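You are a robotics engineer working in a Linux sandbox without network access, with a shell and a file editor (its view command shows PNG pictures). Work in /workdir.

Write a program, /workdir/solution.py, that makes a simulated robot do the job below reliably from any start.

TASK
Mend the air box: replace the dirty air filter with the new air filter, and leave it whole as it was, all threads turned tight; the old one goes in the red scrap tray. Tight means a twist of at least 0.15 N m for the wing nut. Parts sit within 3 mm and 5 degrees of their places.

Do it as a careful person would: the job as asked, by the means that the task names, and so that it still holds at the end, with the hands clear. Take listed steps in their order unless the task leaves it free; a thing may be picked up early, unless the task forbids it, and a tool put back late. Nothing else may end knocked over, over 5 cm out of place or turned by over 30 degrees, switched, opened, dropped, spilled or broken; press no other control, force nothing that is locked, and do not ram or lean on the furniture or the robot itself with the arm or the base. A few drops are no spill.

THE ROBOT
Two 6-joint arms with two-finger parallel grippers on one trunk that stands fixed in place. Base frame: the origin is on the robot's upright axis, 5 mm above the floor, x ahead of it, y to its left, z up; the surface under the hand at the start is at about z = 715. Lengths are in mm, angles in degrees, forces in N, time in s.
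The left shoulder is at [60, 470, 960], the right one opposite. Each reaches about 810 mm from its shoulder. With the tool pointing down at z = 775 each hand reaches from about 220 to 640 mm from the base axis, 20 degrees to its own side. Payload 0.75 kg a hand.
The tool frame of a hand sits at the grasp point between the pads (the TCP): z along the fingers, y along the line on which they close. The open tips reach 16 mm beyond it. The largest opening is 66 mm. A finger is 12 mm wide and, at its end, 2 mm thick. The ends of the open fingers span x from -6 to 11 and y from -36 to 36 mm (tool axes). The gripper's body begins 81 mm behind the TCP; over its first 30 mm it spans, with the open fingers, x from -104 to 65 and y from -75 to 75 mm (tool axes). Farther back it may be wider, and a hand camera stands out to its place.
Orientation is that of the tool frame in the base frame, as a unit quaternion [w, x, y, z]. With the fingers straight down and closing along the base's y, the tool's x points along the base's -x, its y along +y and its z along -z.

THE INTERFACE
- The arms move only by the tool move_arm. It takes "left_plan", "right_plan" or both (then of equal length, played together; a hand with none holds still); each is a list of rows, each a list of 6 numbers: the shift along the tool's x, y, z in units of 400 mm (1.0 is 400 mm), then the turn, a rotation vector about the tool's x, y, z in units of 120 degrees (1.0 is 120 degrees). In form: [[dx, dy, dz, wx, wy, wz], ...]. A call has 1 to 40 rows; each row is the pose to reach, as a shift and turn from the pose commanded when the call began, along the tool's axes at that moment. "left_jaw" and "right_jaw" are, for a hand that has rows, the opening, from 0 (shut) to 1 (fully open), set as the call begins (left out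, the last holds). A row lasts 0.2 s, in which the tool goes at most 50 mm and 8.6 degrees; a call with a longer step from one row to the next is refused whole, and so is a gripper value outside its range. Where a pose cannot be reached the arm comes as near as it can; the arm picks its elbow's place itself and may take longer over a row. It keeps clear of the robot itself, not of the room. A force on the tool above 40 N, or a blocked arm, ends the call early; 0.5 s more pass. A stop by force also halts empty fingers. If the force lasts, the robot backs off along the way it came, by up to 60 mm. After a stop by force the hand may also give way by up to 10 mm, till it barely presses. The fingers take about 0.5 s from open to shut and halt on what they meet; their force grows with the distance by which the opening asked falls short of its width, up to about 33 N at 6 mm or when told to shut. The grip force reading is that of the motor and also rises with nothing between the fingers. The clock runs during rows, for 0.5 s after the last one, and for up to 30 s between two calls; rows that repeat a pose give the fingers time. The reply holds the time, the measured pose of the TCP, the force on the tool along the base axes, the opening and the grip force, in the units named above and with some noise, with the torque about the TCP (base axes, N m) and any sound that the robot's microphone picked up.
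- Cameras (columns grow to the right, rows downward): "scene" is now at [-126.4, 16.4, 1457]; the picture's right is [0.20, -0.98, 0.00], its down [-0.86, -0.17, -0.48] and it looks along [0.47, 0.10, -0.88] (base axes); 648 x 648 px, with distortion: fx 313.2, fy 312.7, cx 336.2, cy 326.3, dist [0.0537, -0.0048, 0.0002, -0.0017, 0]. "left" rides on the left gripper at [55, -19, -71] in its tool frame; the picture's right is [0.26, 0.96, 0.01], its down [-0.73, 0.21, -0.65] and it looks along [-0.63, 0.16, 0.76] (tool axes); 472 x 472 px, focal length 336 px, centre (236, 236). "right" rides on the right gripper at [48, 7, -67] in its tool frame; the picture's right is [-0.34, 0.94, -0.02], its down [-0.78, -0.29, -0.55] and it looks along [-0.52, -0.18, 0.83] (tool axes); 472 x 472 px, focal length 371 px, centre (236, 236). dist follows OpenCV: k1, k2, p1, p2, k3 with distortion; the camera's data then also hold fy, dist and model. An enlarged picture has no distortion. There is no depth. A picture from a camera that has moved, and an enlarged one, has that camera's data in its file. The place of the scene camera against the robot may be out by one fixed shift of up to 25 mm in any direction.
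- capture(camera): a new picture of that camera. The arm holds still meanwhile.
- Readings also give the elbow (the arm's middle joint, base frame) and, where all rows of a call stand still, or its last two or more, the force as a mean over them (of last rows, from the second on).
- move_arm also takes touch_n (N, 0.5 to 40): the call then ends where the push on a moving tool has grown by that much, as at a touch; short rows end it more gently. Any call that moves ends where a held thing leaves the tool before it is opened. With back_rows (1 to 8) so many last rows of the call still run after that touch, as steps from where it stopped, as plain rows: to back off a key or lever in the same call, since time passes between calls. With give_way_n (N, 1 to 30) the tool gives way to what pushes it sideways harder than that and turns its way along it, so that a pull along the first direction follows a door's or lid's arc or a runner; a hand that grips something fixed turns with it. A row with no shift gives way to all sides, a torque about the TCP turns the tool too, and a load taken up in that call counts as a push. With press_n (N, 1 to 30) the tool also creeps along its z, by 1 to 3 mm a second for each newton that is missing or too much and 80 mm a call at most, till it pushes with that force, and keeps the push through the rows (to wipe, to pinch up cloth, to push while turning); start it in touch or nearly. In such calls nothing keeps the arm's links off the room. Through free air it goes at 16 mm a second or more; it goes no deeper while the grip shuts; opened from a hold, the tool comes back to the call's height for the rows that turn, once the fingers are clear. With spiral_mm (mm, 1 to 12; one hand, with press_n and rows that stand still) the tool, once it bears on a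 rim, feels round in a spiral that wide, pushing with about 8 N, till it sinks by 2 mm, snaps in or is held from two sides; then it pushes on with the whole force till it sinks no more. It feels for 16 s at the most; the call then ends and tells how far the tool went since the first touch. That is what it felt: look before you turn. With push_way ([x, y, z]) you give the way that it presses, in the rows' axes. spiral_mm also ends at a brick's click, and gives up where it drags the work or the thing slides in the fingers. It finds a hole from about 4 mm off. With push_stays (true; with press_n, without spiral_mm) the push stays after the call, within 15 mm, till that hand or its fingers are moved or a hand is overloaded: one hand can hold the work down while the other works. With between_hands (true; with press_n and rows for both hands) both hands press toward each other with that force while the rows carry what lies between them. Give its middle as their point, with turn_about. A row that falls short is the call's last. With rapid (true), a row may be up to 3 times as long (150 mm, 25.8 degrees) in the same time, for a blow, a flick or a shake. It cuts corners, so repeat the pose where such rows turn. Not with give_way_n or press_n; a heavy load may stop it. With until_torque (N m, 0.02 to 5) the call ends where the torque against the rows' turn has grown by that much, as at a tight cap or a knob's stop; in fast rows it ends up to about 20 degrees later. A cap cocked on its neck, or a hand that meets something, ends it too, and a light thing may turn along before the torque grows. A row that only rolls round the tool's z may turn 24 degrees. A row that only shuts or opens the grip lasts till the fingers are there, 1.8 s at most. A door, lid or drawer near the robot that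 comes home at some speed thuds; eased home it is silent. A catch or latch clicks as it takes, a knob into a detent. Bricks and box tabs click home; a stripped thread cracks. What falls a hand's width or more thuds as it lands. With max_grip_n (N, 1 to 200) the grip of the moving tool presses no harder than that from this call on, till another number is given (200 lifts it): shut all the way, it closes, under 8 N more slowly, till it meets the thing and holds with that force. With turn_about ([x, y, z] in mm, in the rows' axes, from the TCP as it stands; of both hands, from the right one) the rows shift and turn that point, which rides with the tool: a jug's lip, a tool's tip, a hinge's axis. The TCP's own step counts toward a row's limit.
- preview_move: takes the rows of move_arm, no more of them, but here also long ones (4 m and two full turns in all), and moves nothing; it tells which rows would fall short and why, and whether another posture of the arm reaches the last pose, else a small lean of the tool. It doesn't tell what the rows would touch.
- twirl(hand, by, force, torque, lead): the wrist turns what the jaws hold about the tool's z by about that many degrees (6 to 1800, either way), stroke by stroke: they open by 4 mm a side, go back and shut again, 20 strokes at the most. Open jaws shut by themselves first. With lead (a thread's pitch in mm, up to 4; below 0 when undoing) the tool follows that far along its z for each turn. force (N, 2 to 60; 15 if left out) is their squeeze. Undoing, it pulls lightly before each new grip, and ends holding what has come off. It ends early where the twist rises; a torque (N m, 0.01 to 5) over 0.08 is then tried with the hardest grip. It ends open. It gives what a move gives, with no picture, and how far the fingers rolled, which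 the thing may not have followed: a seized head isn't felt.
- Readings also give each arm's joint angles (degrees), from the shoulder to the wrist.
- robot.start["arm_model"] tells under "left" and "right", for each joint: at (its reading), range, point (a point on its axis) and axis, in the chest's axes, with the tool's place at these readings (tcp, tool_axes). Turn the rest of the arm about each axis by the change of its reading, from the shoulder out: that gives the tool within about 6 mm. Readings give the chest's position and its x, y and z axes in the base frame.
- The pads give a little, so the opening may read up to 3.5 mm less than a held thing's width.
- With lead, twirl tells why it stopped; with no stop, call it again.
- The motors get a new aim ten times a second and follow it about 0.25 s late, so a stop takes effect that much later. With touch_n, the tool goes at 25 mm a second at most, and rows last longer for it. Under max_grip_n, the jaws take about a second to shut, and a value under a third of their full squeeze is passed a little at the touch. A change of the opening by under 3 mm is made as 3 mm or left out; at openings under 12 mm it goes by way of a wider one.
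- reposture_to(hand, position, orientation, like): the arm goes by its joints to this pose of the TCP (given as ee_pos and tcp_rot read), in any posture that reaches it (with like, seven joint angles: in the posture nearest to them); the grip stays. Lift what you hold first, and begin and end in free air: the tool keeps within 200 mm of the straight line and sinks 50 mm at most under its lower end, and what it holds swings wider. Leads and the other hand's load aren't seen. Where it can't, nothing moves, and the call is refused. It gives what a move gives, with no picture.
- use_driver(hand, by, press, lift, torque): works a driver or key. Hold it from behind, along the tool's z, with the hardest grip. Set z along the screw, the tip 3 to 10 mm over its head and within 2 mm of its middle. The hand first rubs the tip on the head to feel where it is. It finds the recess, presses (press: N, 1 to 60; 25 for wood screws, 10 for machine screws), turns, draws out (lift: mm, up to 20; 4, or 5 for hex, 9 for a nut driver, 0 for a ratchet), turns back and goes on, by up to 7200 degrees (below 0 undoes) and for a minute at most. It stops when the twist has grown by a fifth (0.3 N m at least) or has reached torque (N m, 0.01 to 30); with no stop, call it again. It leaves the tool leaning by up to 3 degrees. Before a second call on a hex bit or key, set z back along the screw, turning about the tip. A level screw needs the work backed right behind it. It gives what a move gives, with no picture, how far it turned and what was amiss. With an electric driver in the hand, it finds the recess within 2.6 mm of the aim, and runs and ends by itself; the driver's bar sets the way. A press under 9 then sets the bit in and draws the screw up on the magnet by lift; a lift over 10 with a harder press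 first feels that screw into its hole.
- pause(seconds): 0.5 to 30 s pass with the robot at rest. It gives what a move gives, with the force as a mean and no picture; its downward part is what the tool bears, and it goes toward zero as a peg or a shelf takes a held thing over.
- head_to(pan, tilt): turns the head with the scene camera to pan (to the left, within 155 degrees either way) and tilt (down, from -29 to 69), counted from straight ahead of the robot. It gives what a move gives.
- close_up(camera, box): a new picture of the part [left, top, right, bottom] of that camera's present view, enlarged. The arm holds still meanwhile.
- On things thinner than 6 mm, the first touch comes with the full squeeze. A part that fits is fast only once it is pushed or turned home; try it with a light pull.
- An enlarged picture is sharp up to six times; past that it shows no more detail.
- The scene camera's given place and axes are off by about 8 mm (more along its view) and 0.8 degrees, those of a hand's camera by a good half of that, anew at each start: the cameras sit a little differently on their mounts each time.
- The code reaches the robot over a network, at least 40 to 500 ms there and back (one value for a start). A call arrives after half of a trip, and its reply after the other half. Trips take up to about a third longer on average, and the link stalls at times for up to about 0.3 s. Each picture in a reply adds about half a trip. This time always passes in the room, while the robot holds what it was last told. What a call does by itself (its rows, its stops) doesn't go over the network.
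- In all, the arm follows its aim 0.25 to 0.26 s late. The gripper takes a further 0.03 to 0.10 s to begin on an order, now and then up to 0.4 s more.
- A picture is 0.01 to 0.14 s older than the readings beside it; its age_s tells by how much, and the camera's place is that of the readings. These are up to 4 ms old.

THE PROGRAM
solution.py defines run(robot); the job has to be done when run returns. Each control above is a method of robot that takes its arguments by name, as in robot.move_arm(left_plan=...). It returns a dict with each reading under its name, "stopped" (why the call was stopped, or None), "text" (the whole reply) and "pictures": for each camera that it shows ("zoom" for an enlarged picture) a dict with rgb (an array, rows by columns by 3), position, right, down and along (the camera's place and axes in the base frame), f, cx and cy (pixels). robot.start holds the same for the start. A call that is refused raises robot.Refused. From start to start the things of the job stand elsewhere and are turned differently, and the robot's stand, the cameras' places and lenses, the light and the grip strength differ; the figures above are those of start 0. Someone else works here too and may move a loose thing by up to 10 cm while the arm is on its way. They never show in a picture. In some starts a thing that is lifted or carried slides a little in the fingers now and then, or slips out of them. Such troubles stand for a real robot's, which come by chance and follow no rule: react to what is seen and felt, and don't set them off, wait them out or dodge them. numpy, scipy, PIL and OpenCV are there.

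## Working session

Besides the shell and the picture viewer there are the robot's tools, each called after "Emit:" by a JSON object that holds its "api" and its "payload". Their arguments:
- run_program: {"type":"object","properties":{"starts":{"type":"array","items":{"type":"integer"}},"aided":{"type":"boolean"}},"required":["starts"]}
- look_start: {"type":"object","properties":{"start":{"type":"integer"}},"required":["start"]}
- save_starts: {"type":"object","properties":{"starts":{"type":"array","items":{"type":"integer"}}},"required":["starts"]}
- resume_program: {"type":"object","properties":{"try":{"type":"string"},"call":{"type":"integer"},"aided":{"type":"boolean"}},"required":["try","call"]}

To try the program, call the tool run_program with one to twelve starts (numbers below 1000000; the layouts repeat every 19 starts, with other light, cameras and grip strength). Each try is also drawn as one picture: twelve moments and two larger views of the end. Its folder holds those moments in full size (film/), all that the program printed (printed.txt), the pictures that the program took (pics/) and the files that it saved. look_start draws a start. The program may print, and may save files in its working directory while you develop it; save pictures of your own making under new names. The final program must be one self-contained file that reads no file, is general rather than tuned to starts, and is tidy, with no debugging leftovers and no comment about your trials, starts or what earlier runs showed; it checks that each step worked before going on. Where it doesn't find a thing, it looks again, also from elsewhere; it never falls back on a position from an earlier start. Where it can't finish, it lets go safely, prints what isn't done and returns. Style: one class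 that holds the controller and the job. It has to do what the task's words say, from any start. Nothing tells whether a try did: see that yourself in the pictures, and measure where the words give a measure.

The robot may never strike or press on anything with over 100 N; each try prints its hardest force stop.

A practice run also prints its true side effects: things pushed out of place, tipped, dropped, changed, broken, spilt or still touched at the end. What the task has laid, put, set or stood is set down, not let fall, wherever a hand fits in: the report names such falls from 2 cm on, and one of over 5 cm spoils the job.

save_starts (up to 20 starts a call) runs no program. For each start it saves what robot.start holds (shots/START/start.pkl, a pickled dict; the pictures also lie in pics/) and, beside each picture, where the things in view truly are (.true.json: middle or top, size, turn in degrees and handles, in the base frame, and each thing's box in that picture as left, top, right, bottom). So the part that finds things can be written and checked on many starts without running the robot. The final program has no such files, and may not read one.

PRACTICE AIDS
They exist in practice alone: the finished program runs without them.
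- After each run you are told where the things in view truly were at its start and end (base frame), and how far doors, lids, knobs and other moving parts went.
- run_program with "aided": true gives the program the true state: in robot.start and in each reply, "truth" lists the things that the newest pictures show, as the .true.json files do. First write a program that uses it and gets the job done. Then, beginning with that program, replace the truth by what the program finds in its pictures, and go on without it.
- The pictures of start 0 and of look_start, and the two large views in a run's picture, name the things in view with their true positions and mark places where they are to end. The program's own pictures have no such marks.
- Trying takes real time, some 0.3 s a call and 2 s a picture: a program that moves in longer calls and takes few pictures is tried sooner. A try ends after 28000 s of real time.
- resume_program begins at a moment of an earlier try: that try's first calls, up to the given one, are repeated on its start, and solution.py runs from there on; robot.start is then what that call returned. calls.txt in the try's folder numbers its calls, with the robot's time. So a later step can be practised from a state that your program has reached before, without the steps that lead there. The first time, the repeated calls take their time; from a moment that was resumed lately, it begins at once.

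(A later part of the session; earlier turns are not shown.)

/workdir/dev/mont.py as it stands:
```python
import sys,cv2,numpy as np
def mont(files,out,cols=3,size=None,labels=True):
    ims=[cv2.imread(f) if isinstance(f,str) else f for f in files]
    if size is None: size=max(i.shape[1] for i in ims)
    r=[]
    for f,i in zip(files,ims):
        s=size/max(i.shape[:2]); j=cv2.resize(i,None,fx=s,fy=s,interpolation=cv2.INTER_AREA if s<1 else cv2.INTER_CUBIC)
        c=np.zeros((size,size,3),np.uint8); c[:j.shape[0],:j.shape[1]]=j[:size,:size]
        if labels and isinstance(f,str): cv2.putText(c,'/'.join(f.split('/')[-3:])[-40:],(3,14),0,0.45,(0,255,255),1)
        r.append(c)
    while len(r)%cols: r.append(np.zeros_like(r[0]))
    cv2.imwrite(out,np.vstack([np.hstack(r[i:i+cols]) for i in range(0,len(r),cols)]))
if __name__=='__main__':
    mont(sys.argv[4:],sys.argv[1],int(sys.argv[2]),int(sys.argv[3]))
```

```bash
cd /workdir && sed -n 800,1130p src/b_job.py; cat src/c_debug.py; cat mk.sh
```

```text
        if self.lower(target, 16) > (23 if kind == "tray" else 11):
            self.table, item.spot = self.table & ~footprint(corners(item.model, goal)), None
            self.tray.where = None if kind == "tray" else "table"
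            self.withdraw()
            raise InterruptedError(f"something lies where the {item.name} was to go")
        self.release()
        self.withdraw()
        item.spot = None
        if kind == "table":
            item.pose = level(item.pose)
            self.expect(item, 12, 0, 0.3)
        else:
            self.find(item)

    def check_tray(self):
        """Make sure that the tray has stayed where it was."""
        for view in self.views:
            pic = self.close_up(view, self.tray.pose, 150)
            hide(pic, fingers(66) + PALM + placed(self.held.model, self.hold), self.tool())
            pose, quality = match([pic], TRAY, [self.tray.pose], 30, 3, [8, 8, 0.05, 0.1, 0.1, 4])
            if quality > GOOD_FIT and apart(pose, self.tray.pose) < 22:
                return
        self.lose(self.tray)

    def insert(self, item, seat):
        """Line the held part up with its seat and lower it; where it catches, lift it and feel around."""
        def tool_at(offset, height):
            tool = inv(self.link) @ shift(*offset, height) @ self.box.pose @ seat @ inv(self.hold)
            if tilt_of(tool @ DOWN) > item.lean + 4 or norm(turn_of(self.reachable(tool) @ inv(tool))) > 3 + height / 4:
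                raise InterruptedError(f"the {item.name} sits askew in the fingers")
            return tool

        def line_up(offset, height, tolerance):
            for _ in range(4):
                self.settle(tool_at(offset, height), 0.8 * tolerance, 5)
                if not self.observe() or abs((self.tool() - tool_at(offset, height)) @ self.hold @ foot)[:2].max() < tolerance:
                    return

        foot = np.c_[item.model[0][0][:28], np.ones(28)].T
        self.link = np.eye(4)
        self.travel(tool_at((0, 0), item.catch + 22), 20)
        height = (self.tool() - tool_at((0, 0), 0))[2, 3]
        self.sight_hold()
        line_up((0, 0), height, 4)
        if self.lower(tool_at((0, 0), item.catch + 8)) > 5:
            self.box.where = None
            raise InterruptedError(f"the {item.name} met something over its seat")
        for offset in PROBES:
            line_up(offset, item.catch + 3, 0.8)
            self.lower(tool_at(offset, 0), 1)
            self.sight_hold()
            seen = self.observe()
            error = inv(self.box.pose @ seat) @ self.link @ self.tool() @ self.hold
            if max(error[2, 3], (error @ foot)[2].max() - 2) < item.catch / 2 and not (seen and norm(error[:2, 3]) > 3):
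                return
            self.move(shift(z=max(item.catch + 5 - error[2, 3], 4)) @ self.tool(), 3)
        raise InterruptedError(f"the {item.name} does not go into its seat")

    def transfer(self, item, where):
        """Take a thing one leg toward a place; tells whether it is there."""
        if item.where == where:
            return True
        if where != "table":
            self.step_back()
        arm, grasp, goal, kind = self.route(item, where)
        self.use(arm)
        anchor = self.tray if kind == "tray" else self.box
        relative = inv(anchor.pose) @ goal
        if not self.held and kind == "tray":
            self.travel(self.reachable(shift(z=130) @ goal @ grasp @ shift(x=45), goal[:3, 3]))
            self.expect(self.tray, 30, 12)
            self.tray.pose = level(shift(z=(self.box.pose - self.tray.pose)[2, 3]) @ self.tray.pose)
        if item.model is NUT and item.where == "box":
            self.unscrew(item)
            goal = self.route(item, where)[2]
        elif not self.held:
            self.pick(item, grasp)
        if kind != "box":
            self.set_down(item, anchor.pose @ relative if kind == "tray" else goal, kind)
            return item.where == where
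        self.insert(item, relative)
        self.release()
        if item.model is NUT:
            self.note(self.box, shift(*(item.pose - self.link @ item.pose)[:3, 3]) @ self.box.pose)
            item.where = "box"
        else:
            item.pose = self.link @ item.pose
            self.withdraw()
            self.find(item)
        return item.where == where

    def slide_box(self, goal):
        """Slide the shut box over the table by its tube."""
        way = (goal - self.box.pose)[:2, 3]
        self.use(min(self.arms, key=lambda arm: max(self.stretch(arm, pose) for pose in (goal, self.box.pose))))
        self.view_box()
        start, goal = self.box.pose, shift(*way) @ self.box.pose
        heading = np.degrees(np.arctan2(way[1], way[0])) - yaw_of(self.box.pose)
        grasps = [shift(z=100) @ turn(z=heading + flip) @ DOWN @ shift(x=-PAD_CENTRE) for flip in (90, 270)]
        self.close_in(self.box, min(grasps, key=lambda grasp: abs(self.roll(self.box.pose @ grasp))))
        self.jaws(0)
        grasp = inv(self.box.pose) @ level(self.tool() @ DOWN) @ DOWN
        target = shift(z=(self.box.pose - goal)[2, 3]) @ goal @ grasp
        self.move(target, 4)
        self.move(shift(*(target - self.tool())[:2, 3]) @ target, 4)
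        self.note(self.box, shift(z=(self.box.pose - goal)[2, 3]) @ goal)
        self.ease()
        self.jaws(66)
        self.withdraw()
        self.drawn += way
        self.view_box(span=25, spin=12)
        self.drawn += (self.box.pose - start)[:2, 3] - way

    # ------------------------------------------------------------ the wing nuts

    def on_nut(self, nut, grasp, way):
        """Of the two upright tool poses for a grasp of a nut, the one that leaves the wrist most roll this way."""
        poses = [level(nut.pose) @ turn(z=flip) @ grasp for flip in (0, 180)]
        return min(poses, key=lambda pose: way * self.roll(pose) + 1000 * (abs(self.roll(pose)) > ROLL_LIMIT - 10))

    def face_nut(self, nut, grasp, way):
        """With the fingers round a nut on its stud: open, wind the wrist back, look, and get ready to grip.

        Each grip drags the loose box a little toward the hand, so the hand stays on the side that it came from.
        """
        if self.reading("opening") < WING_SPAN + 11:
            self.jaws(WING_SPAN + 14)
        self.spin(self.roll(self.on_nut(nut, grasp, way)) - self.roll(self.tool()))
        nut.pose = level(nut.pose)
        self.expect(nut, 5, 90, 0.3)
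        creep = (nut.pose - self.box.pose @ nut.seat)[:2, 3]
        goal = shift(*np.clip(-0.3 * creep, -1, 1)) @ self.on_nut(nut, grasp, way)
        if abs(self.roll(goal) - self.roll(self.tool())) > 15:
            self.spin(self.roll(goal) - self.roll(self.tool()))
        self.settle(goal)

    def grip_wings(self, nut, way):
        self.face_nut(nut, WING_GRASP, way)
        return self.grip(WING_SPAN)

    def wrench(self, nut, way, strokes):
        """Inch a nut round by its body, the fingers' edges behind its wings; tells whether it got tight."""
        self.face_nut(nut, nut.grips[0] @ turn(z=22 * way) @ DOWN @ shift(x=-PAD_CENTRE), way)
        self.grip(nut.widths[1])
        self.ease()
        twists = [0, 0]
        for _ in range(strokes):
            angle = -way * (5 if max(twists[-2:]) < TIGHT / 2 else 2.5)
            step = shift(x=PAD_CENTRE) @ turn(z=angle) @ shift(x=-PAD_CENTRE)
            if self.play([[*step[:3, 3], 0, 0, angle]]) or self.reading("opening") > nut.widths[1] + 7:
                break
            twists.append(self.reading("ft_torque")[2])
            if np.mean(twists[-3:]) > TIGHT or twists[-1] > 1.35 * TIGHT:
                return True
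        return False

    def roll_left(self, way):
        return min(180, ROLL_LIMIT - way * self.roll(self.tool()))

    def centre_camera(self, nut):
        """Refine the camera's place against the roll axis from two looks at a nut, half a turn apart."""
        places = []
        for roll in (90, -90):
            self.spin(roll - self.roll(self.tool()))
            self.expect(nut, 5, 0, 0.3)
            places.append(apply(nut.pose, [0, 0, 9]))
        error = self.tool()[:3, :3].T @ (places[1] - places[0]) / 2
        self.arm.mount = shift(*np.clip(-error[:2], -2, 2)) @ self.arm.mount

    def reach_nut(self, nut):
        """Come down round a nut that is on its stud."""
        self.use(min(self.arms, key=lambda arm: self.stretch(arm, nut.pose)))
        pic = self.view_box()
        self.sight(nut, 4, 90, 0.3, pic)
        grasp = min((self.on_nut(nut, WING_GRASP, way) for way in (1, -1)), key=lambda pose: abs(self.roll(pose)))
        self.travel(shift(z=30) @ grasp)
        self.settle(shift(z=30) @ grasp, 2)
        pic = self.expect(self.box, 6, 0)
        if not self.sight(nut, 6, 90, 0.3, pic):
            nut.where = None
            raise InterruptedError(f"the {nut.name} is not on its stud")
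        self.jaws(WING_SPAN + 14)
        grasp = frame((nut.pose @ WING_GRASP)[:3, 3], grasp)
        self.settle(shift(z=18) @ grasp, 1.5)
        self.lower(grasp)
        self.settle(grasp)
        self.centre_camera(nut)

    def unscrew(self, nut):
        """Turn a nut off in half turns and lift it clear of its stud."""
        self.reach_nut(nut)
        self.wrench(nut, 1, 8)
        undone = 0
        for _ in range(30):
            if not self.grip_wings(nut, 1):
                continue
            hold, angle = inv(self.tool()) @ nut.pose, self.roll_left(1)
            self.ease()
            self.spin(angle)
            nut.pose = self.tool() @ hold
            if not self.holds(WING_SPAN):
                continue
            undone += angle
            if undone > 360 * THREAD + 90:
                low = self.tool()
                self.move(shift(z=8) @ low, 2)
                if (self.tool() - low)[2, 3] > 4:
                    nut.pose = self.tool() @ hold
                    self.take(nut)
                    return
                self.move(low, 2)
        raise RuntimeError(f"the {nut.name} does not come off")

    def screw_on(self, nut):
        """Run a nut down that rests on its stud between the open fingers, and tighten it."""
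        rises = []
        for _ in range(36):
            if not self.grip_wings(nut, -1):
                continue
            rises.append((nut.pose - self.box.pose @ nut.seat)[2, 3] + THREAD)
            hold, angle = inv(self.tool()) @ nut.pose, self.roll_left(-1)
            if len(rises) < 3 or rises[-1] > rises[0] - 0.7:
                self.move(shift(z=-2) @ self.tool(), 2)
            else:
                self.ease()
            if len(rises) < 2 * THREAD - 2:
                stopped = self.spin(-angle, 15, until_torque=0.15)
            else:
                stopped = any(self.spin(-angle / 2, 3, until_torque=0.1) for _ in range(2))
            nut.pose = self.tool() @ hold
            if (stopped or not self.holds(WING_SPAN)) and self.wrench(nut, -1, 26):
                break
        else:
            nut.where = None
            raise InterruptedError(f"the {nut.name} does not get tight")
        self.jaws(WING_SPAN + 14)
        self.ease()
        self.withdraw()
        self.sight(self.box, 15)

    def fasten(self, nut):
        """Take a nut one leg toward being tight on its stud; tells whether it is."""
        if nut.where == "box":
            self.reach_nut(nut)
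        if not self.transfer(nut, "box"):
            return False
        self.screw_on(nut)
        self.find(nut)
        if nut.where == "box" and (nut.pose - self.box.pose @ nut.seat)[2, 3] > 2.5 - THREAD:
            self.transfer(nut, "table")  # it has jammed before its seat
        return nut.where == "box"

    # ------------------------------------------------------------ the whole job

    def back_off(self):
        """Take empty fingers away from whatever they were at."""
        if self.arm.out and not self.held:
            self.ease()
            self.let_go()
            self.withdraw()

    def persist(self, step, *arguments):
        """Repeat a step till it is done, starting over when a thing slips, is moved or catches."""
        troubled = False
        for _ in range(10):
            try:
                if troubled:
                    self.back_off()
                for item in self.things:
                    if item.where is None:
                        self.find(item)
                if step(*arguments):
                    return
                troubled = False
            except InterruptedError as trouble:
                print(f"Starting over, as {trouble}.")
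                troubled = True
        raise RuntimeError("it failed too often")

    def draw_near(self):
        """Slide the box to where the hands can do the job; tells whether it is there."""
        start, place = self.box.pose, self.working_place()
        if apart(place, start) > 1:
            self.slide_box(place)
        return apart(place, start) <= 1

    def push_back(self):
        """Slide the box back by as much as it was drawn near; tells whether that is done."""
        if norm(self.drawn) > 15:
            self.slide_box(shift(*-self.drawn) @ self.box.pose)
            return False
        self.stow()
        return True

    def give_up(self):
        """Put down what is held and take the arm to its rest."""
        troubles = (InterruptedError, RuntimeError, self.robot.Refused)
        with suppress(*troubles):
            if self.held:
                self.transfer(self.held, "table")
        with suppress(*troubles):
            if self.held:
                self.lower(shift(z=(self.box.pose - self.tool() @ self.hold)[2, 3]) @ self.tool())
                self.release()
                self.withdraw()
        with suppress(*troubles):
            self.back_off()
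            self.stow()

    def run(self):
        steps = [("find the things", self.survey),
                 ("bring the box within reach", self.draw_near),
                 *((f"take off the {part.name}", self.transfer, part, "table") for part in (*self.nuts, self.cover)),
                 ("put the dirty filter in the scrap tray", self.transfer, self.old, "tray"),
                 *((f"fit the {part.name}", self.transfer, part, "box") for part in (self.new, self.cover)),
                 *((f"tighten the {nut.name}", self.fasten, nut) for nut in self.nuts),
                 ("leave the box where it stood", self.push_back)]
        for index, (_, *step) in enumerate(steps):
            try:
                self.persist(*step)
            except (RuntimeError, self.robot.Refused) as trouble:
                self.give_up()
                print(f"Stopped, as {trouble}. Not done: {'; '.join(step[0] for step in steps[index:])}.")
                return
        print("The new filter is in, the box is shut and tight, and the dirty filter is in the scrap tray.")


def run(robot):
    AirBoxRepair(robot).run()


# ======================= DEBUG =======================
import pickle as _pk, traceback as _tb, time as _time, sys as _sys
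np.set_printoptions(precision=1,suppress=True,linewidth=220)
_LOG=open('log.txt','w'); _J=[None]; _N=[0]; _C=[0]; _REC=[]; _P=[0]
def log(*a): print(f'[{_C[0]}]',*[('['+' '.join('%g'%(round(v,1)+0) for v in x)+']') if isinstance(x,np.ndarray) and x.ndim==1 else x for x in a],file=_LOG,flush=True)
def v6(T): return np.r_[T[:3,3],turn_of(T)]
def v4(T): return np.r_[T[:3,3],yaw_of(T),tilt_of(T)]
_picture=picture
def picture(data,*a):
    p=_picture(data,*a); p.rgb=data['rgb']; p.call=_C[0]; p.idx=_P[0]; _P[0]+=1; return p
_match=match
def match(pics,model,guesses,*a):
    t=_time.process_time(); T,q=_match(pics,model,guesses,*a); f=_sys._getframe(1)
    if f.f_code.co_name.startswith('<'): f=f.f_back
    it=f.f_locals.get('item') or _J[0].held
    tag=f.f_code.co_name+'_'+(it.name.replace(' ','').replace('wing','')[:8] if it else '')
    _shot(pics,model,T,q,tag,guesses[0],_time.process_time()-t); return T,q
_fit=fit
def fit(pics,model,guess,*a):
    T,q=_fit(pics,model,guess,*a); f=_sys._getframe(1)
    if f.f_code.co_name=='watch': _shot(pics,model,T,q,'wfit_'+('stud' if model is STUD else 'box'),guess)
    return T,q
def _shot(pics,model,T,q,tag,g,t=0):
    ims=[]
    for pic in pics:
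        im=(255*(pic.rgb[...,::-1]/255.)**.65).astype(np.uint8); im[pic.clear<.5,2]=70; k=708/len(im); im=cv2.resize(im,(708,708),interpolation=cv2.INTER_CUBIC)
        for u in (traced(pic,model,T)[1]+.5)*k-.5:
            if abs(u).max()<5000: cv2.circle(im,tuple(np.round(u*16).astype(int)),16,(0,255,0),-1,cv2.LINE_AA,4)
        ims.append(im)
    cv2.imwrite(f'{_N[0]:03d}_{tag}.jpg',np.hstack(ims)); log(f'  #{_N[0]} {tag} {"".join(p.camera[0] for p in pics)} q {q:.2f}',v4(T),'chg',np.r_[(T-g)[:3,3],turn_of(T@inv(g))],'%.0fs'%t if t>3 else '')
    _REC.append(dict(n=_N[0],tag=tag,T=T,g=g,q=q,model=model,tool=_J[0].tool(),opening=_J[0].reading('opening'),truth=_J[0].state.get('truth'),box=_J[0].box.pose,pics=[dict(call=pic.call,idx=pic.idx,cam=pic.pose,f=pic.focal,c=pic.centre,clear=np.packbits(pic.clear>.5)) for pic in pics])); _N[0]+=1
def _strip(p):
    if p is None: return None
    w=SimpleNamespace(**{k:v for k,v in vars(p.whole).items() if k not in ('planes','colours','rgb','whole')}); w.clear=np.float16(w.clear); w.whole=w
    return moved(w,p.fix)
def _light(s):
    arms=[SimpleNamespace(**{**vars(a),'view':_strip(a.view)}) for a in s.arms]
    return dict(arms=arms,arm=arms[s.arm.name=='right'],overview=_strip(s.overview),views=[_strip(v) for v in s.views])
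def _wrap(name,after=None):
    f=getattr(AirBoxRepair,name)
    def g(self,*a,**k):
        d=[getattr(x,'name',x) for x in a if not isinstance(x,np.ndarray) and not hasattr(x,'planes') and not callable(x)]
        if after is None: log(name,*d,self.arm.name,'t',self.state['time'])
        if name in ('persist','insert','set_down','screw_on','find') and after is None: _pk.dump({k:v for k,v in vars(self).items() if k not in ('robot','state')}|_light(self),open(f'state_{_C[0]}.pk','wb'))
        try: r=f(self,*a,**k)
        except Exception as e:
            if name in ('transfer','screw_on','slide_box','find','survey') and after is None: log('!!',name,repr(e),'\n      TRUTH',_tr(self,'filter','nut','cover','black air','scrap tray'))
            raise
        if after: 
            t=after(self,r,*a)
            if t is not None: log('  '+name,*t)
        return r
    setattr(AirBoxRepair,name,g)
def _tr(s,*names): return [(t['name'],t['centre'],t['yaw'],t['tilt']) for t in s.state.get('truth',[]) if any(n in t['name'] for n in names)]
for _n in 'persist screw_on slide_box transfer find calibrate unscrew insert set_down check_seated close_in wrench fasten'.split():
    if hasattr(AirBoxRepair,_n): _wrap(_n)
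_wrap('route',lambda s,r,*a:(a[0].name,r[0].name,'lean %.0f'%tilt_of(r[1]@DOWN),v4(r[2]),r[3]) if _sys._getframe(2).f_code.co_name!='reserve_spots' else None)
_wrap('working_place',lambda s,r:(v4(s.box.pose),v4(r),[None if p.spot is None else v4(p.spot)[[0,1,3]] for p in s.parts]))
_wrap('lower',lambda s,r,*a:('%.1f'%r,'xy',(s.tool()-a[0])[:2,3],s.reading('wrist_force')) if len(a)>1 or r>3 else None)
_wrap('grip',lambda s,r,*a:(s.reading('opening'),s.reading('finger_force'),s.tool()[:3,3]) if a[0]!=30 or not r else None)
_wrap('play',lambda s,r,*a:('W o',s.reading('opening'),'T',s.reading('ft_torque')[2],'F',s.reading('wrist_force'),apply(s.tool(),[4.5,0,0])) if _sys._getframe(2).f_code.co_name=='wrench' else None)
def print(*a,**k):
    import builtins
    if k or a==('CRASH',): builtins.print(*a,**k)
    else: log('PRINT',*a)
_wrap('sight_hold',lambda s,r,*a:(r,v6(s.hold@s.held.grips[0]@DOWN)[:3],'tilt',lean_of(s.hold@DOWN)[:2]))
def _rel(s,it):
    tr=s.state.get('truth',[]); b=[t for t in tr if t['name']=='black air box']; out=[]
    for t in tr:
        if b and it.name.split()[0].replace('first','wing').replace('second','wing') in t['name']:
            out.append(np.r_[apply(turn(z=-yaw_of(s.box.pose)-wrap(b[0]['yaw']-yaw_of(s.box.pose),180)),np.subtract(t['centre'],b[0]['centre']))+[0,0,45.6]-(it.seat@it.middle)[:3,3],wrap(t['yaw']-b[0]['yaw'],180),t['tilt']])
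    return min(out,key=lambda v:norm(v[:3])) if out else ''
_wrap('observe',lambda s,r,*a:(r,v4(inv(s.box.pose@s.held.seat)@s.link@s.tool()@s.hold),'true',_rel(s,s.held),'link',(s.link@s.tool()-s.tool())[:3,3]))
_wrap('find',lambda s,r,it:(it.where,) if it.seat is None else (it.where,v4(inv(s.box.pose@it.seat)@it.pose),'true',_rel(s,it)))
_wrap('centre_camera',lambda s,r,*a:(s.arm.mount[:3,3],turn_of(s.arm.skew)))
_wrap('calibrate',lambda s,r,*a:(s.arm.mount[:3,3],turn_of(s.arm.skew)))
_wrap('spin',lambda s,r,*a:('%.0f'%a[0],'q6',s.reading('joint angles')[6],'o',s.reading('opening'),'T',s.reading('ft_torque')[2],'F',s.reading('wrist_force'),s.tool()[:3,3]) if s.reading('opening')<36 else None)
_wrap('settle',lambda s,r,*a:('poor',v6(inv(s.reachable(a[0]))@s.tool())) if norm((inv(s.reachable(a[0]))@s.tool())[:3,3]*[1,1,.6])>(a[1] if len(a)>1 else 1) else None)
_call=AirBoxRepair.call
def _c(self,control,**k):
    r=_call(self,control,**k); _C[0]+=1
    ex=[l for l in r['text'].split('\n') if l and not l.startswith(('time','left_','right_','chest','head pan','taken','stops so far')) and 'joints allow' not in l] if control=='move_arm' else []
    if ex or r['stopped']: log('  TEXT',r['stopped'],ex)
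    return r
AirBoxRepair.call=_c
_TR=[]; _move=AirBoxRepair.move
def _m(self,goal,pace=30,learn=False):
    q0=self.joints(); b=self.arm.bias.copy()
    try: _move(self,goal,pace,learn)
    finally:
        q1=self.joints(); _TR.append(dict(c=_C[0],by=_sys._getframe(1).f_code.co_name,arm=self.arm.name,q0=q0,q1=q1,qt=backward(self.arm,within_reach(self.arm,self.as_read(goal)),q1),qa=backward(self.arm,self.arm.command,q1),bias=b,F=self.reading('wrist_force'),T=self.reading('ft_torque'),J=forward(self.arm,q1)[1],miss=(self.tool()-goal)[:3,3],held=self.held and self.held.name))
AirBoxRepair.move=_m
def _restore(job,folder,n,start):
    st=_pk.load(open(f'/workdir/runs/{folder}/state_{n}.pk','rb')); vars(job).update(st)
    for x in job.filters: x.model=FILTER
    for x in job.nuts: x.model=NUT
    for p in [job.overview]+job.views+[a.view for a in job.arms]: p.clear=p.whole.clear=np.float32(p.whole.clear)
def run(robot):
    if 'arm_model' not in robot.start or 'scene' not in robot.start.get('pictures',{}):
        st=_pk.load(open('/workdir/shots/3/start.pkl','rb')); robot.start.setdefault('arm_model',st['arm_model']); robot.start['pictures']=st['pictures']
    job=_J[0]=AirBoxRepair(robot); t=_time.time()
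    try: _main(job)
    except Exception: log(''.join(l for l in _tb.format_exc().splitlines(True) if not set(l.strip())<=set('~^') and ', in g' not in l and 'r=f(self' not in l)); print('CRASH')
    finally: _pk.dump(_REC,open('rec.pk','wb')); _pk.dump(_TR,open('trace.pk','wb')); log('END real %.0f cpu %.0f'%(_time.time()-t,_time.process_time()))
def _main(job): job.run()
#!/bin/bash
cd /workdir; cat src/a_vision.py src/b_job.py src/c_debug.py "$@" > solution.py; python3 -c "import ast;ast.parse(open('/workdir/solution.py').read())"
```

```bash
cd /workdir && cat dev/ob.py dev/st.py dev/vt.py dev/L.sh dev/ed.py dev/tr.py; ls runs | tail -15; nproc
```

```text
import sys,re,glob,numpy as np
for d in sorted(glob.glob(f'/workdir/runs/{sys.argv[1]}*'),key=lambda x:int(x.split('start')[-1])):
    print('==',d.split('/')[-1]); cur=None; rows=[]; fin=[]; reg=[]
    for l in open(d+'/log.txt'):
        if '] insert' in l: cur=dict(n=l.split()[2][:3],e=[],low=[],miss=0,c=l.split()[0]); rows.append(cur)
        if re.match(r'\[\d+\] (screw_on|!!|transfer|find)',l): cur=None
        v=[np.array(x.split(),float) for x in re.findall(r' \[([-\d. e]+)\]',l)]
        if cur and '  observe' in l and len(v)==3:
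            cur['e'].append((v[0]-v[1])[:3]); cur['miss']+='False' in l
        if cur and '  lower' in l: cur['low'].append(float(l.split()[2]))
        if '  find' in l and len(v)==2: fin.append(l.split()[2][0]+':'+','.join('%.0f'%x for x in (v[0]-v[1])[:3]))
        if 'registered' in l: reg.append(float(l.split()[5]))
    for r in rows:
        e=np.array(r['e']).reshape(-1,3)
        print('  ',r['c'],r['n'],'obs',len(e),'blind',r['miss'],'med',np.median(e,0).round(1) if len(e) else '','max',abs(e).max().round(1) if len(e) else '','low',*['%.0f'%x for x in r['low']])
    print('   find',*fin,'reg min',np.sort(reg)[:4])
import sys,glob,re
for d in sorted(glob.glob(f'/workdir/runs/{sys.argv[1]}_*'),key=lambda x:int(x.split('start')[-1])):
    L=open(d+'/log.txt').read().split('\n')
    print('==',d.split('/')[-1],L[-2][:60])
    oor=0;ins=[];tw=[];cur=None
    for i,l in enumerate(L):
        if '] insert' in l: cur=[l.split()[2][:3],0]; ins.append(cur)
        if re.match(r'\[\d+\] (check_seated|screw_on|!!|transfer)',l): cur=None
        if cur and '  lower' in l: cur[1]+=1
        if '] wrench' in l and ' -1 ' in l:
            t=[]
            for m in L[i+1:]:
                if re.match(r'\[\d+\] \w',m): break
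                x=re.search(r'play W .* T (\S+)',m)
                if x: t.append(float(x.group(1)))
            tw.append((len(t),t[-3:]))
        if '!!' in l or 'Error' in l: print('   ',l.replace('InterruptedError','')[:130])
        if 'out of reach' in l: oor+=1
        elif 'TEXT' in l and 'torque grew' not in l and 'left the tool' not in l and 'passed its limit' not in l: print('   ',l[:130])
    print('    ins',ins,'tw',tw,'oor',oor)
import sys,pickle,json,glob,time; sys.path[:0]=['/workdir/dev','/workdir/src']
from a_vision import *
from mont import mont
np.set_printoptions(precision=2,suppress=True,linewidth=200)
def draw(pic,model,T,k=1,gamma=0.6,im=None,col=(0,255,0)):
    if im is None: im=cv2.resize((255*(pic.rgb[...,::-1]/255.)**gamma).astype(np.uint8),None,fx=k,fy=k,interpolation=cv2.INTER_CUBIC)
    P,uv,n,c=traced(pic,model,T)
    for u in (uv+.5)*k-.5:
        if abs(u).max()<5000: cv2.circle(im,tuple(np.round(u*16).astype(int)),14,col,-1,cv2.LINE_AA,4)
    return im
def load(f):
    d=pickle.load(open(f,'rb')); p=picture(d['pic']); p.rgb=d['pic']['rgb']; p.st=d['state']; return p
def truth(st,name):
    return [shift(*t['centre'][:2],t['foot_top_z'][0])@turn(z=t['yaw']) for t in (st['truth'] if isinstance(st,dict) else st) if t['name']==name]
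def v6(T): return np.r_[T[:3,3],turn_of(T)]
def crop(im,u,h):
    return cv2.getRectSubPix(im,(2*h,2*h),(float(round(u[0])),float(round(u[1]))))
def fmask(p,h='left'):
    w=p.st[h+'_opening']/2
    for sg in (1,-1):
        P=[[x,sg*(w+y),z] for z,xs,ys in ((17,(-1,11),(-.5,3)),(-40,(-20,24),(-.5,30))) for x in xs for y in ys]+[[-30,sg*(w+y),-62] for y in (-.5,60)]
        cv2.fillConvexPoly(p.clear,cv2.convexHull(project(p,apply(p.st['tool'],P)).astype(np.int32)),0)
def shot(s):
    st=pickle.load(open(f'/workdir/shots/{s}/start.pkl','rb')); d=dict(st['pictures']['scene']); j=json.load(open(f'/workdir/shots/{s}/pics/000_scene.json'))
    K=np.array([[d['f'],0,d['cx']],[0,j.get('fy',d['f']),d['cy']],[0,0,1]]); K2=K.copy(); K2[1,1]=d['f']
    d['rgb']=cv2.undistort(d['rgb'],K,np.array(j.get('dist',[0.]*5)),None,K2); p=picture(d,'scene'); p.rgb=d['rgb']; p.st=st
    t=json.load(open(f'/workdir/shots/{s}/pics/000_scene.true.json')); p.tr=t if isinstance(t,list) else t.get('things',t)
    return p
def recs(run):
    R=pickle.load(open(f'/workdir/runs/{run}/rec.pk','rb'))
    for r in R: r['run']=run
    return R
def recpic(r):
    cs=[int(l.split()[0]) for l in open(f"/workdir/runs/{r['run']}/calls.txt") if 'capture' in l or 'close_up' in l]
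    fs=sorted([x for x in glob.glob(f"/workdir/runs/{r['run']}/pics/*.png") if '/000_' not in x],key=lambda x:int(x.split('/')[-1].split('_')[0]))
    f=fs[r['idx']] if 'idx' in r else fs[cs.index(r['call'])]
    rgb=cv2.imread(f)[...,::-1].copy()
    p=picture(dict(rgb=rgb,right=[1,0,0],down=[0,1,0],along=[0,0,1],position=[0,0,0],f=r['f'],cx=0,cy=0),'x'); p.rgb=rgb
    p.pose=r['cam']; p.centre=r['c']; p.clear=np.float32(np.unpackbits(r['clear'])[:p.clear.size].reshape(p.clear.shape)); return p
_FS={}
def rpics(r,mask=True):
    if r['run'] not in _FS: _FS[r['run']]=sorted([x for x in glob.glob(f"/workdir/runs/{r['run']}/pics/*.png") if '/000_' not in x],key=lambda x:int(x.split('/')[-1].split('_')[0]))
    out=[]
    for d in r['pics']:
        rgb=cv2.imread(_FS[r['run']][d['idx']])[...,::-1].copy()
        p=picture(dict(rgb=rgb,right=[1,0,0],down=[0,1,0],along=[0,0,1],position=[0,0,0],f=d['f'],cx=0,cy=0),'x'); p.rgb=rgb
        p.pose=d['cam']; p.centre=d['c']
        if mask: p.clear=np.float32(np.unpackbits(d['clear'])[:p.clear.size].reshape(p.clear.shape))
        out.append(p)
    return out
L () 
{ 
    awk -F'[][]' -v a=$2 -v b=$3 '($2>=a && $2<=b) || (/TRUTH/ && p>=a && p<=b){print} {if($2+0>0 && !/TRUTH/)p=$2}' runs/$1/log.txt | cut -c1-${4:-150}
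}
class Ed:
    def __init__(s,f): s.f='/workdir/src/'+f; s.s=open(s.f).read()
    def rep(s,a,b):
        assert s.s.count(a)==1,(s.s.count(a),a)
        s.s=s.s.replace(a,b)
    def cut(s,a,b,new):
        i=s.s.index(a); j=s.s.index(b,i+1); s.s=s.s[:i]+new+s.s[j:]
    def save(s): open(s.f,'w').write(s.s)
import pickle,sys,numpy as np
f=lambda v,k=2:' '.join(('%'+'%d.%df'%(k+3,k))%x for x in v)
for r in pickle.load(open(f'/workdir/runs/{sys.argv[1]}/trace.pk','rb')):
    if int(sys.argv[2])<=r['c']<=int(sys.argv[3]):
        J=[1,2,4]
        print(r['c'],r['by'][:6],'q',f(r['q1'][J],0),'want',f((r['qt']-r['q0'])[J]),'got',f((r['q1']-r['q0'])[J]),'aim-q',f((r['qa']-r['q1'])[J]),'b',f(r['bias'][:,[1,2]].ravel(),1),'miss',f(r['miss'],1),'F',f(r['F'],0))
024_start7
025_start7
026_start7
027_start0
027_start10
027_start11
027_start12
027_start13
027_start14
027_start15
027_start16
027_start17
027_start18
028_start12
028_start16
2
```

```bash
cd /workdir && grep -n "registered_\| observe" runs/027_start18/log.txt | cut -c1-190 | head -90
```

```text
148:[382]   #64 registered_ s q 0.63 [463.8 168.7 714.3 138.5 0.7] chg [0.8 2.8 -1.9 -0.6 0.4 0.2] 
149:[383]   #65 registered_ s q 0.63 [471.3 170.6 706.4 138 0.8] chg [8.9 2.2 -9.7 -0.7 -0.3 -0.5] 
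150:[384]   #66 registered_ l q 0.82 [470 171.9 710 140.4 0.9] chg [6.4 3.3 -6.1 0.3 0.8 2.4] 
151:[385]   #67 registered_ l q 0.76 [466.3 164.9 712.5 139.9 1.3] chg [2.7 -3.7 -3.7 -0.4 1.2 1.9] 
152:[386]   #68 registered_ r q 0.68 [470.2 180.2 725.1 139.3 2.3] chg [6.6 11.6 9 0.9 2.1 1.2] 
153:[387]   #69 registered_ r q 0.60 [464.3 166.2 717.9 137.4 1.2] chg [0.6 -2.4 1.7 0.8 1 -0.7] 
167:[430]   #76 registered_ s q 0.61 [463.7 168.4 715.7 138 0.1] chg [0.1 -0.2 -0.4 0 -0.1 0] 
168:[431]   #77 registered_ s q 0.65 [465 168.8 714.5 137.9 0.3] chg [1.6 0.6 -1.6 0.1 -0.3 -0.1] 
169:[432]   #78 registered_ l q 0.78 [470.4 171.1 708.9 140.5 0.6] chg [6.7 2.6 -7.3 -0.2 0.5 2.6] 
170:[433]   #79 registered_ l q 0.79 [466.4 164.9 712.5 139.9 1.3] chg [2.7 -3.6 -3.6 -0.4 1.2 2.1] 
171:[434]   #80 registered_ r q 0.68 [463.2 169.6 714.6 138.9 2.3] chg [-0.5 1.1 -1.5 -1.8 1.4 1] 
172:[435]   #81 registered_ r q 0.68 [463.8 168.8 715.9 138.1 1.1] chg [0.1 0.3 -0.2 -0.7 0.8 0.2] 
177:[439]   #83 registered_ s q 0.59 [462.4 168 717.4 138 0.2] chg [-1.3 -0.5 1.3 -0.1 0.2 0.1] 
178:[440]   #84 registered_ s q 0.66 [463.7 168.5 716.2 137.9 0.1] chg [0.3 0.2 0 -0.1 0 -0.1] 
179:[441]   #85 registered_ l q 0.77 [463.6 168.3 715 138 0.6] chg [-0.1 -0.1 -1.1 -0.5 -0.4 0.1] 
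180:[442]   #86 registered_ l q 0.79 [464.2 168.1 716.6 137.9 0.1] chg [0.5 -0.4 0.4 -0.1 0 0] 
181:[443]   #87 registered_ r q 0.67 [464 169.3 715.6 138.7 1.3] chg [0.2 0.8 -0.5 -1.1 0.5 0.8] 
182:[444]   #88 registered_ r q 0.66 [463.8 168.5 716.1 137.9 0] chg [0.1 0.1 -0.1 0 0 0] 
196:[472]   #91 registered_newfilte s q 0.61 [462.7 168.1 717.1 138 0.2] chg [-1 -0.4 0.9 -0.1 0.2 0.1] 
197:[473]   #92 registered_newfilte s q 0.66 [463.8 168.5 716 137.9 0.1] chg [0.4 0.2 -0.1 0.1 -0.1 -0.1] 
198:[474]   #93 registered_newfilte l q 0.26 [522.2 300.3 721.3 132.7 3] chg [58.4 131.8 5.1 -1.7 -2.4 -5.2] 
199:[475]   #94 registered_newfilte r q 0.68 [464.1 169.4 715.5 138.7 1.2] chg [0.3 0.9 -0.6 -1.1 0.6 0.8] 
200:[476]   #95 registered_newfilte r q 0.65 [463.7 168.4 716.2 137.9 0] chg [0 -0.1 0.1 0 0 0] 
208:[497]   #98 registered_ s q 0.60 [462.1 167.9 717.7 138 0.4] chg [-1.6 -0.6 1.6 -0.1 0.3 0.2] 
209:[498]   #99 registered_ s q 0.64 [463.7 168.5 716.2 137.9 0.1] chg [0.3 0.2 0.1 -0.1 0.1 -0.1] 
210:[499]   #100 registered_ l q 0.81 [470.4 171.6 708.7 140.4 1] chg [6.7 3.1 -7.4 0.2 1 2.5] 
211:[500]   #101 registered_ l q 0.75 [466.3 164.8 712.2 139.9 1.3] chg [2.6 -3.7 -3.9 -0.4 1.2 2.1] 
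212:[501]   #102 registered_ r q 0.68 [463.9 169.3 715.6 138.7 1.3] chg [0.2 0.8 -0.5 -1.1 0.6 0.8] 
213:[502]   #103 registered_ r q 0.66 [463.7 168.5 716.1 137.9 0] chg [0 0 0 0 0 0] 
226:[530]   observe True [1.1 0.3 89.6 -0.5 1.9] true [0.6 -2.2 88 0 2] link [0.9 -0.7 0.4]
231:[551]   observe True [0.9 -2.5 8.3 0.4 0.8] true [-0.2 -4.2 8 1 1] link [0.2 0.6 -0.3]
237:[561]   observe True [2.8 0.8 9.2 -0.5 1.1] true [1.4 -0.1 9 0 1] link [0.7 0.9 -0.2]
243:[571]   observe True [-1.4 0.2 11.2 0.1 1.2] true [-1.5 -1.3 9 0 2] link [0.2 1.1 2.4]
248:[576]   observe True [-0.5 0.6 8.2 -0.7 1.4] true [-1.5 -1.3 6 0 1] link [0.9 0.6 1.4]
256:[581]   observe True [0.2 1.1 6.5 0.7 1.3] true [-0.7 -0.7 5 1 2] link [-0.5 0.5 1.4]
261:[591]   observe True [-0.7 0 9.2 0.7 0.4] true [-2.2 -2 7 1 1] link [-0.3 0.4 1.4]
266:[596]   observe True [-0.4 0.4 9 0 0.1] true [-1.5 -1.3 7 0 1] link [-0.1 0 1.4]
274:[600]   observe True [-1.5 0.7 7.8 -0.3 0.7] true [-2.2 -2 6 0 2] link [-0.3 0.2 1.4]
279:[606]   observe True [-0.1 -0.1 9.2 0.2 0.4] true [-0.8 -2.1 7 0 1] link [-0.3 0.3 1.4]
287:[612]   observe True [-0.3 -0.8 2.6 0.1 1] true [-1.5 -1.3 1 0 0] link [0.1 0.6 1.5]
289:[621]   #154 registered_ s q 0.55 [457.2 166.9 723.2 138.3 0.6] chg [-6.5 -1.6 7.1 0 0.6 0.4] 
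290:[622]   #155 registered_ s q 0.53 [464.1 168.6 715.8 137.9 0.3] chg [1.4 0.2 -0.3 0.2 -0.3 -0.4] 
291:[623]   #156 registered_ l q 0.71 [465 177.7 718.2 140.5 2.5] chg [1.1 9.2 2.1 2.5 -0.1 2.6] 
292:[624]   #157 registered_ l q 0.80 [469 163 709.7 140.2 1.2] chg [5.1 -5.6 -6.4 -0.8 0.9 2.3] 
293:[625]   #158 registered_ r q 0.63 [464.1 170.1 714.8 138.7 1.3] chg [0.3 1.6 -1.3 -1.1 0.7 0.8] 
294:[626]   #159 registered_ r q 0.59 [464 168.6 716.3 137.9 0] chg [0.2 0.1 0.2 0 0 0.1] 
299:[630]   #161 registered_ s q 0.60 [459.3 167.5 721.4 138.3 1.4] chg [-4.6 -1 5.2 -0.6 1.3 0.4] 
300:[631]   #162 registered_ s q 0.59 [460.9 167.7 719.4 138 1.3] chg [-2.3 -0.9 3.3 -0.8 1.1 -0.2] 
301:[632]   #163 registered_ l q 0.82 [462 170.7 717.7 137.6 0.3] chg [-1.4 2.3 1.6 0.3 0.2 -0.4] 
302:[633]   #164 registered_ l q 0.79 [463.8 168.3 717.2 137.9 0.3] chg [0.3 -0.1 1.1 -0.2 0.2 -0.1] 
303:[634]   #165 registered_ r q 0.70 [464.2 169.6 715.5 138.5 0.9] chg [0.8 1.2 -0.6 -0.8 0.4 0.5] 
304:[635]   #166 registered_ r q 0.61 [463.3 167.9 716.3 137.9 0.2] chg [-0.2 -0.5 0.2 -0.1 0.1 -0.1] 
316:[654]   observe True [0.7 1.3 66.7 -1 0.9] true [0.6 -2.2 65.6 0 0] link [-1 -2.1 0.6]
321:[667]   observe True [-0.1 1.7 17.8 0.7 0.2] true [1.3 -2.9 16.6 1 1] link [-1.5 -2.7 1.8]
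326:[672]   observe True [0.5 0.9 17.2 0.1 0.6] true [1.2 -4.3 15.6 0 1] link [-1.6 -3.4 1.9]
331:[678]   observe True [0.2 0.2 17.5 0.1 0.3] true [0.4 -5 15.6 1 1] link [-1.5 -3.4 1.9]
339:[682]   observe True [-1.2 -0.3 17.1 -0.2 0.7] true [-1 -4.9 15.6 0 1] link [-2.4 -3.2 2.2]
344:[690]   observe True [0 -0.1 17.2 -0.1 0.6] true [0.4 -5 15.6 0 1] link [-2.2 -3.2 2.1]
352:[694]   observe True [-0.1 -0.3 17.1 0 0.6] true [0.4 -5 15.6 0 1] link [-2.1 -2.9 2.3]
357:[699]   observe True [0.3 -0.1 17.1 -0.1 0.5] true [0.4 -5 15.6 0 1] link [-1.9 -2.9 2.3]
365:[703]   observe True [-0.3 -0.2 17.2 0 0.6] true [-0.3 -5.6 15.6 0 1] link [-2.3 -3 2.4]
370:[714]   observe True [-1.1 -1.6 17.2 0.2 0.5] true [-0.4 -7.1 15.6 1 1] link [-2.3 -3.1 2.3]
379:[718]   observe True [-2.6 -1 17.1 0 0.6] true [-2.5 -6.2 15.6 0 1] link [-2.1 -3 2.5]
384:[723]   observe True [1.1 -1.1 17.1 0 0.5] true [1.8 -6.5 15.6 1 1] link [-2.1 -3 2.5]
389:[725]   observe True [0.7 -1.5 17.3 -0.3 0.7] true [1.8 -6.5 15.6 1 1] link [-1.2 -2.8 2.7]
397:[729]   observe True [-0.7 -1.2 17.2 0.1 0.6] true [-0.3 -5.6 15.6 1 0] link [-2.2 -3.1 2.6]
402:[734]   observe True [1.7 -0.6 17.3 -0.1 0.5] true [2.5 -5.8 15.6 0 1] link [-2.2 -3.4 2.3]
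411:[738]   observe True [0.4 -0.6 17 0 0.6] true [1.1 -5.7 15.6 0 1] link [-2 -2.9 2.4]
416:[744]   observe True [1.3 1.4 17 0 0.4] true [1.9 -3.6 15.6 1 1] link [-2 -2.9 2.3]
424:[748]   observe True [-0.8 1.1 17 0.2 0.6] true [-0.2 -4.2 15.6 1 1] link [-2.3 -2.7 2.4]
429:[752]   observe True [0 2.1 17 -0.2 0.4] true [0.5 -3.6 15.6 0 1] link [-2.2 -2.6 2.3]
434:[754]   observe True [0 2 17 -0.2 0.4] true [0.5 -3.6 15.6 0 1] link [-2.2 -2.6 2.3]
439:[756]   observe True [0 2 17 -0.2 0.5] true [0.5 -3.6 15.6 0 1] link [-2.2 -2.7 2.3]
447:[760]   observe True [-2.2 1.9 17 0 0.6] true [-2.3 -3.4 15.6 0 1] link [-2.6 -2.8 2.4]
452:[767]   #268 registered_cover s q 0.65 [459.3 167.4 720.8 138.8 0.7] chg [-4.1 -1 4.7 0.5 0.5 0.8] 
453:[768]   #269 registered_cover s q 0.60 [463.2 168.3 716.6 138.1 0.1] chg [0.1 -0.2 0.4 0 0.1 -0.8] 
454:[769]   #270 registered_cover l q 0.12 [461.1 310.5 717.9 135.4 2.1] chg [-2.4 142.1 1.8 0.9 1.9 -2.7] 
455:[770]   #271 registered_cover r q 0.69 [464.1 170.1 715.1 138.7 0.9] chg [0.6 1.8 -1 -0.8 0.3 0.6] 
456:[771]   #272 registered_cover r q 0.60 [463.4 168 716.2 137.9 0] chg [-0.1 -0.3 0.1 0 0 -0.1] 
464:[793]   #275 registered_ s q 0.60 [462.6 168.4 717.1 138.4 0.2] chg [-1 0 1 0.2 0.1 0.3] 
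465:[794]   #276 registered_ s q 0.58 [463.4 168.4 716.2 138.1 0] chg [-0.1 -0.2 0.1 0 0 -0.3] 
466:[795]   #277 registered_ l q 0.81 [470.9 170.9 709.3 140.4 1] chg [7.5 2.5 -6.8 0 1 2.3] 
467:[796]   #278 registered_ l q 0.80 [467.8 162.5 710.1 140 1.5] chg [4.3 -5.9 -6.1 -0.8 1.2 2] 
468:[797]   #279 registered_ r q 0.72 [464.3 170.2 715.1 138.6 0.8] chg [0.8 1.8 -1 -0.8 0.3 0.6] 
469:[798]   #280 registered_ r q 0.61 [463.5 168.4 715.9 138.2 0.1] chg [0 0 -0.2 0 0 0.1] 
481:[820]   observe True [0.2 1.4 64.8 -1.1 0.8] true [0.6 -2.2 64.6 0 0] link [-1.2 -1.8 0.6]
487:[839]   observe True [0.1 1.2 17.4 0.7 0.3] true [0.5 -3.6 15.6 1 1] link [-1.5 -2.7 1.8]
492:[842]   observe True [0 0.7 17.7 0.3 0.2] true [0.5 -3.6 15.6 1 1] link [-1.6 -3 2.1]
497:[846]   observe True [0.8 0.1 17 -0.2 0.5] true [1.2 -4.3 15.6 0 1] link [-1.7 -3.2 2.1]
502:[848]   observe True [0.9 0.2 17.1 -0.2 0.6] true [1.2 -4.3 15.6 0 1] link [-1.8 -3.2 2.1]
```

```bash
cd /workdir && . dev/L.sh; L 027_start18 630 682 200
```

```text
[630]   #161 registered_ s q 0.60 [459.3 167.5 721.4 138.3 1.4] chg [-4.6 -1 5.2 -0.6 1.3 0.4] 
[631]   #162 registered_ s q 0.59 [460.9 167.7 719.4 138 1.3] chg [-2.3 -0.9 3.3 -0.8 1.1 -0.2] 
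[632]   #163 registered_ l q 0.82 [462 170.7 717.7 137.6 0.3] chg [-1.4 2.3 1.6 0.3 0.2 -0.4] 
[633]   #164 registered_ l q 0.79 [463.8 168.3 717.2 137.9 0.3] chg [0.3 -0.1 1.1 -0.2 0.2 -0.1] 
[634]   #165 registered_ r q 0.70 [464.2 169.6 715.5 138.5 0.9] chg [0.8 1.2 -0.6 -0.8 0.4 0.5] 
[635]   #166 registered_ r q 0.61 [463.3 167.9 716.3 137.9 0.2] chg [-0.2 -0.5 0.2 -0.1 0.1 -0.1] 
[635]   route cover left lean 0 [463.5 168.4 756.1 138 0] box
[636] close_in cover 66 left t 841.4
[638]   #167 sight_cover l q 0.93 [341.3 10.3 716.3 90.1 0.5] chg [1 0.6 0.2 0.4 -0.4 0] 
[640]   #168 sight_cover l q 0.95 [340.1 9.9 716.2 90.1 0.1] chg [-0.1 0 -0.1 -0.1 0.1 0] 
[649] insert cover left t 860.4
[652]   #169 sight_hold_cover l q 0.73 [3.3 0.1 59.4 0 179.5] chg [-0.1 0.1 -0.1 -0.3 -0.3 0] 
[652]   sight_hold True [3.8 -0.2 -0.6] tilt [-0.3 -0.5]
[653]   #170 wfit_box s q 0.52 [463.5 168.5 716.1 138 0] chg [0.1 0 0 0 0 0] 
[653]   #171 watch_cover s q 0.97 [464.4 168.2 822.2 137 1.8] chg [1.4 -1.1 0 0.8 -1.4 -0.9] 
[654]   #172 wfit_box r q 0.51 [464.6 169.5 716.1 139.1 0] chg [1.1 1.1 0 0 0 1.1] 
[654]   #173 watch_cover r q 0.96 [463.1 170.1 822.2 137.6 1.2] chg [0.1 0.8 0 0.9 -0.1 -0.3] 
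[654]   observe True [0.7 1.3 66.7 -1 0.9] true [0.6 -2.2 65.6 0 0] link [-1 -2.1 0.6]
[666]   #174 wfit_box s q 0.58 [461.8 170 716.1 138 0] chg [-1.6 1.6 0 0 0 0] 
[666]   #175 watch_cover s q 0.98 [464.5 169.3 772.8 138.6 1.1] chg [1.8 1.2 0 0.3 -1.3 0.3] 
[667]   #176 wfit_box r q 0.58 [465.9 171 716.1 137.8 0] chg [2.5 2.6 0 0 0 -0.2] 
[667]   #177 watch_cover r q 0.95 [463.7 170.3 772.8 138.7 0.4] chg [1 2.3 0 0.3 0.1 0.4] 
[667]   observe True [-0.1 1.7 17.8 0.7 0.2] true [1.3 -2.9 16.6 1 1] link [-1.5 -2.7 1.8]
[671]   #178 wfit_box s q 0.61 [461.8 170.1 716.1 138 0] chg [-1.7 1.7 0 0 0 0] 
[671]   #179 watch_cover s q 0.96 [463.6 170.2 773.2 138 0.8] chg [0.5 1.8 0 0.5 -0.5 -0.1] 
[672]   #180 wfit_box r q 0.58 [465.8 170.9 716.1 137.9 0] chg [2.4 2.4 0 0 0 -0.2] 
[672]   #181 watch_cover r q 0.95 [462.9 168.7 773.2 138 0.8] chg [-0.3 0.2 0 0.4 0.8 -0.1] 
[672]   observe True [0.5 0.9 17.2 0.1 0.6] true [1.2 -4.3 15.6 0 1] link [-1.6 -3.4 1.9]
[677]   #182 wfit_box s q 0.55 [461.7 170.1 716.1 138 0] chg [-1.7 1.6 0 0 0 0] 
[677]   #183 watch_cover s q 0.97 [464.1 170.5 773.7 138.1 0.9] chg [0.9 2.2 0 0.3 -0.9 0] 
[678]   #184 wfit_box r q 0.58 [465.8 170.8 716.1 137.9 0] chg [2.4 2.4 0 0 0 -0.1] 
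[678]   #185 watch_cover r q 0.94 [463.5 168.4 773.7 138 0.4] chg [0.3 0.1 0 0.1 0.2 -0.1] 
[678]   observe True [0.2 0.2 17.5 0.1 0.3] true [0.4 -5 15.6 1 1] link [-1.5 -3.4 1.9]
[679]   lower 16.9 xy [1.6 -0.5] [5.1, -4.3, 17.5]
[680]   #186 sight_hold_cover l q 0.79 [4.5 0.1 59.5 -0.1 178.7] chg [1.1 0 0 0.3 1.7 -0.1] 
[680]   sight_hold True [3.1 0.1 -0.5] tilt [0 1.3]
[681]   #187 wfit_box s q 0.57 [461.8 170 716.1 138 0] chg [-1.7 1.6 0 0 0 0] 
[681]   #188 watch_cover s q 0.98 [465.9 170 773 137.6 0.7] chg [1.3 2 0 -0.3 -1.8 -0.2] 
[682]   #189 wfit_box r q 0.58 [466.1 170.5 716.1 137.8 0] chg [2.6 2.1 0 0 0 -0.2] 
[682]   #190 watch_cover r q 0.95 [465.3 168.3 773 137.6 0.8] chg [0.7 0.3 0 -0.4 -0.5 -0.2] 
[682]   observe True [-1.2 -0.3 17.1 -0.2 0.7] true [-1 -4.9 15.6 0 1] link [-2.4 -3.2 2.2]
```

```bash
cd /workdir && d=runs/027_start18; python3 dev/mont.py /tmp/m.png 2 708 $d/162_*.jpg $d/182_*.jpg $d/166_*.jpg $d/184_*.jpg
```

```text
(no output)
```

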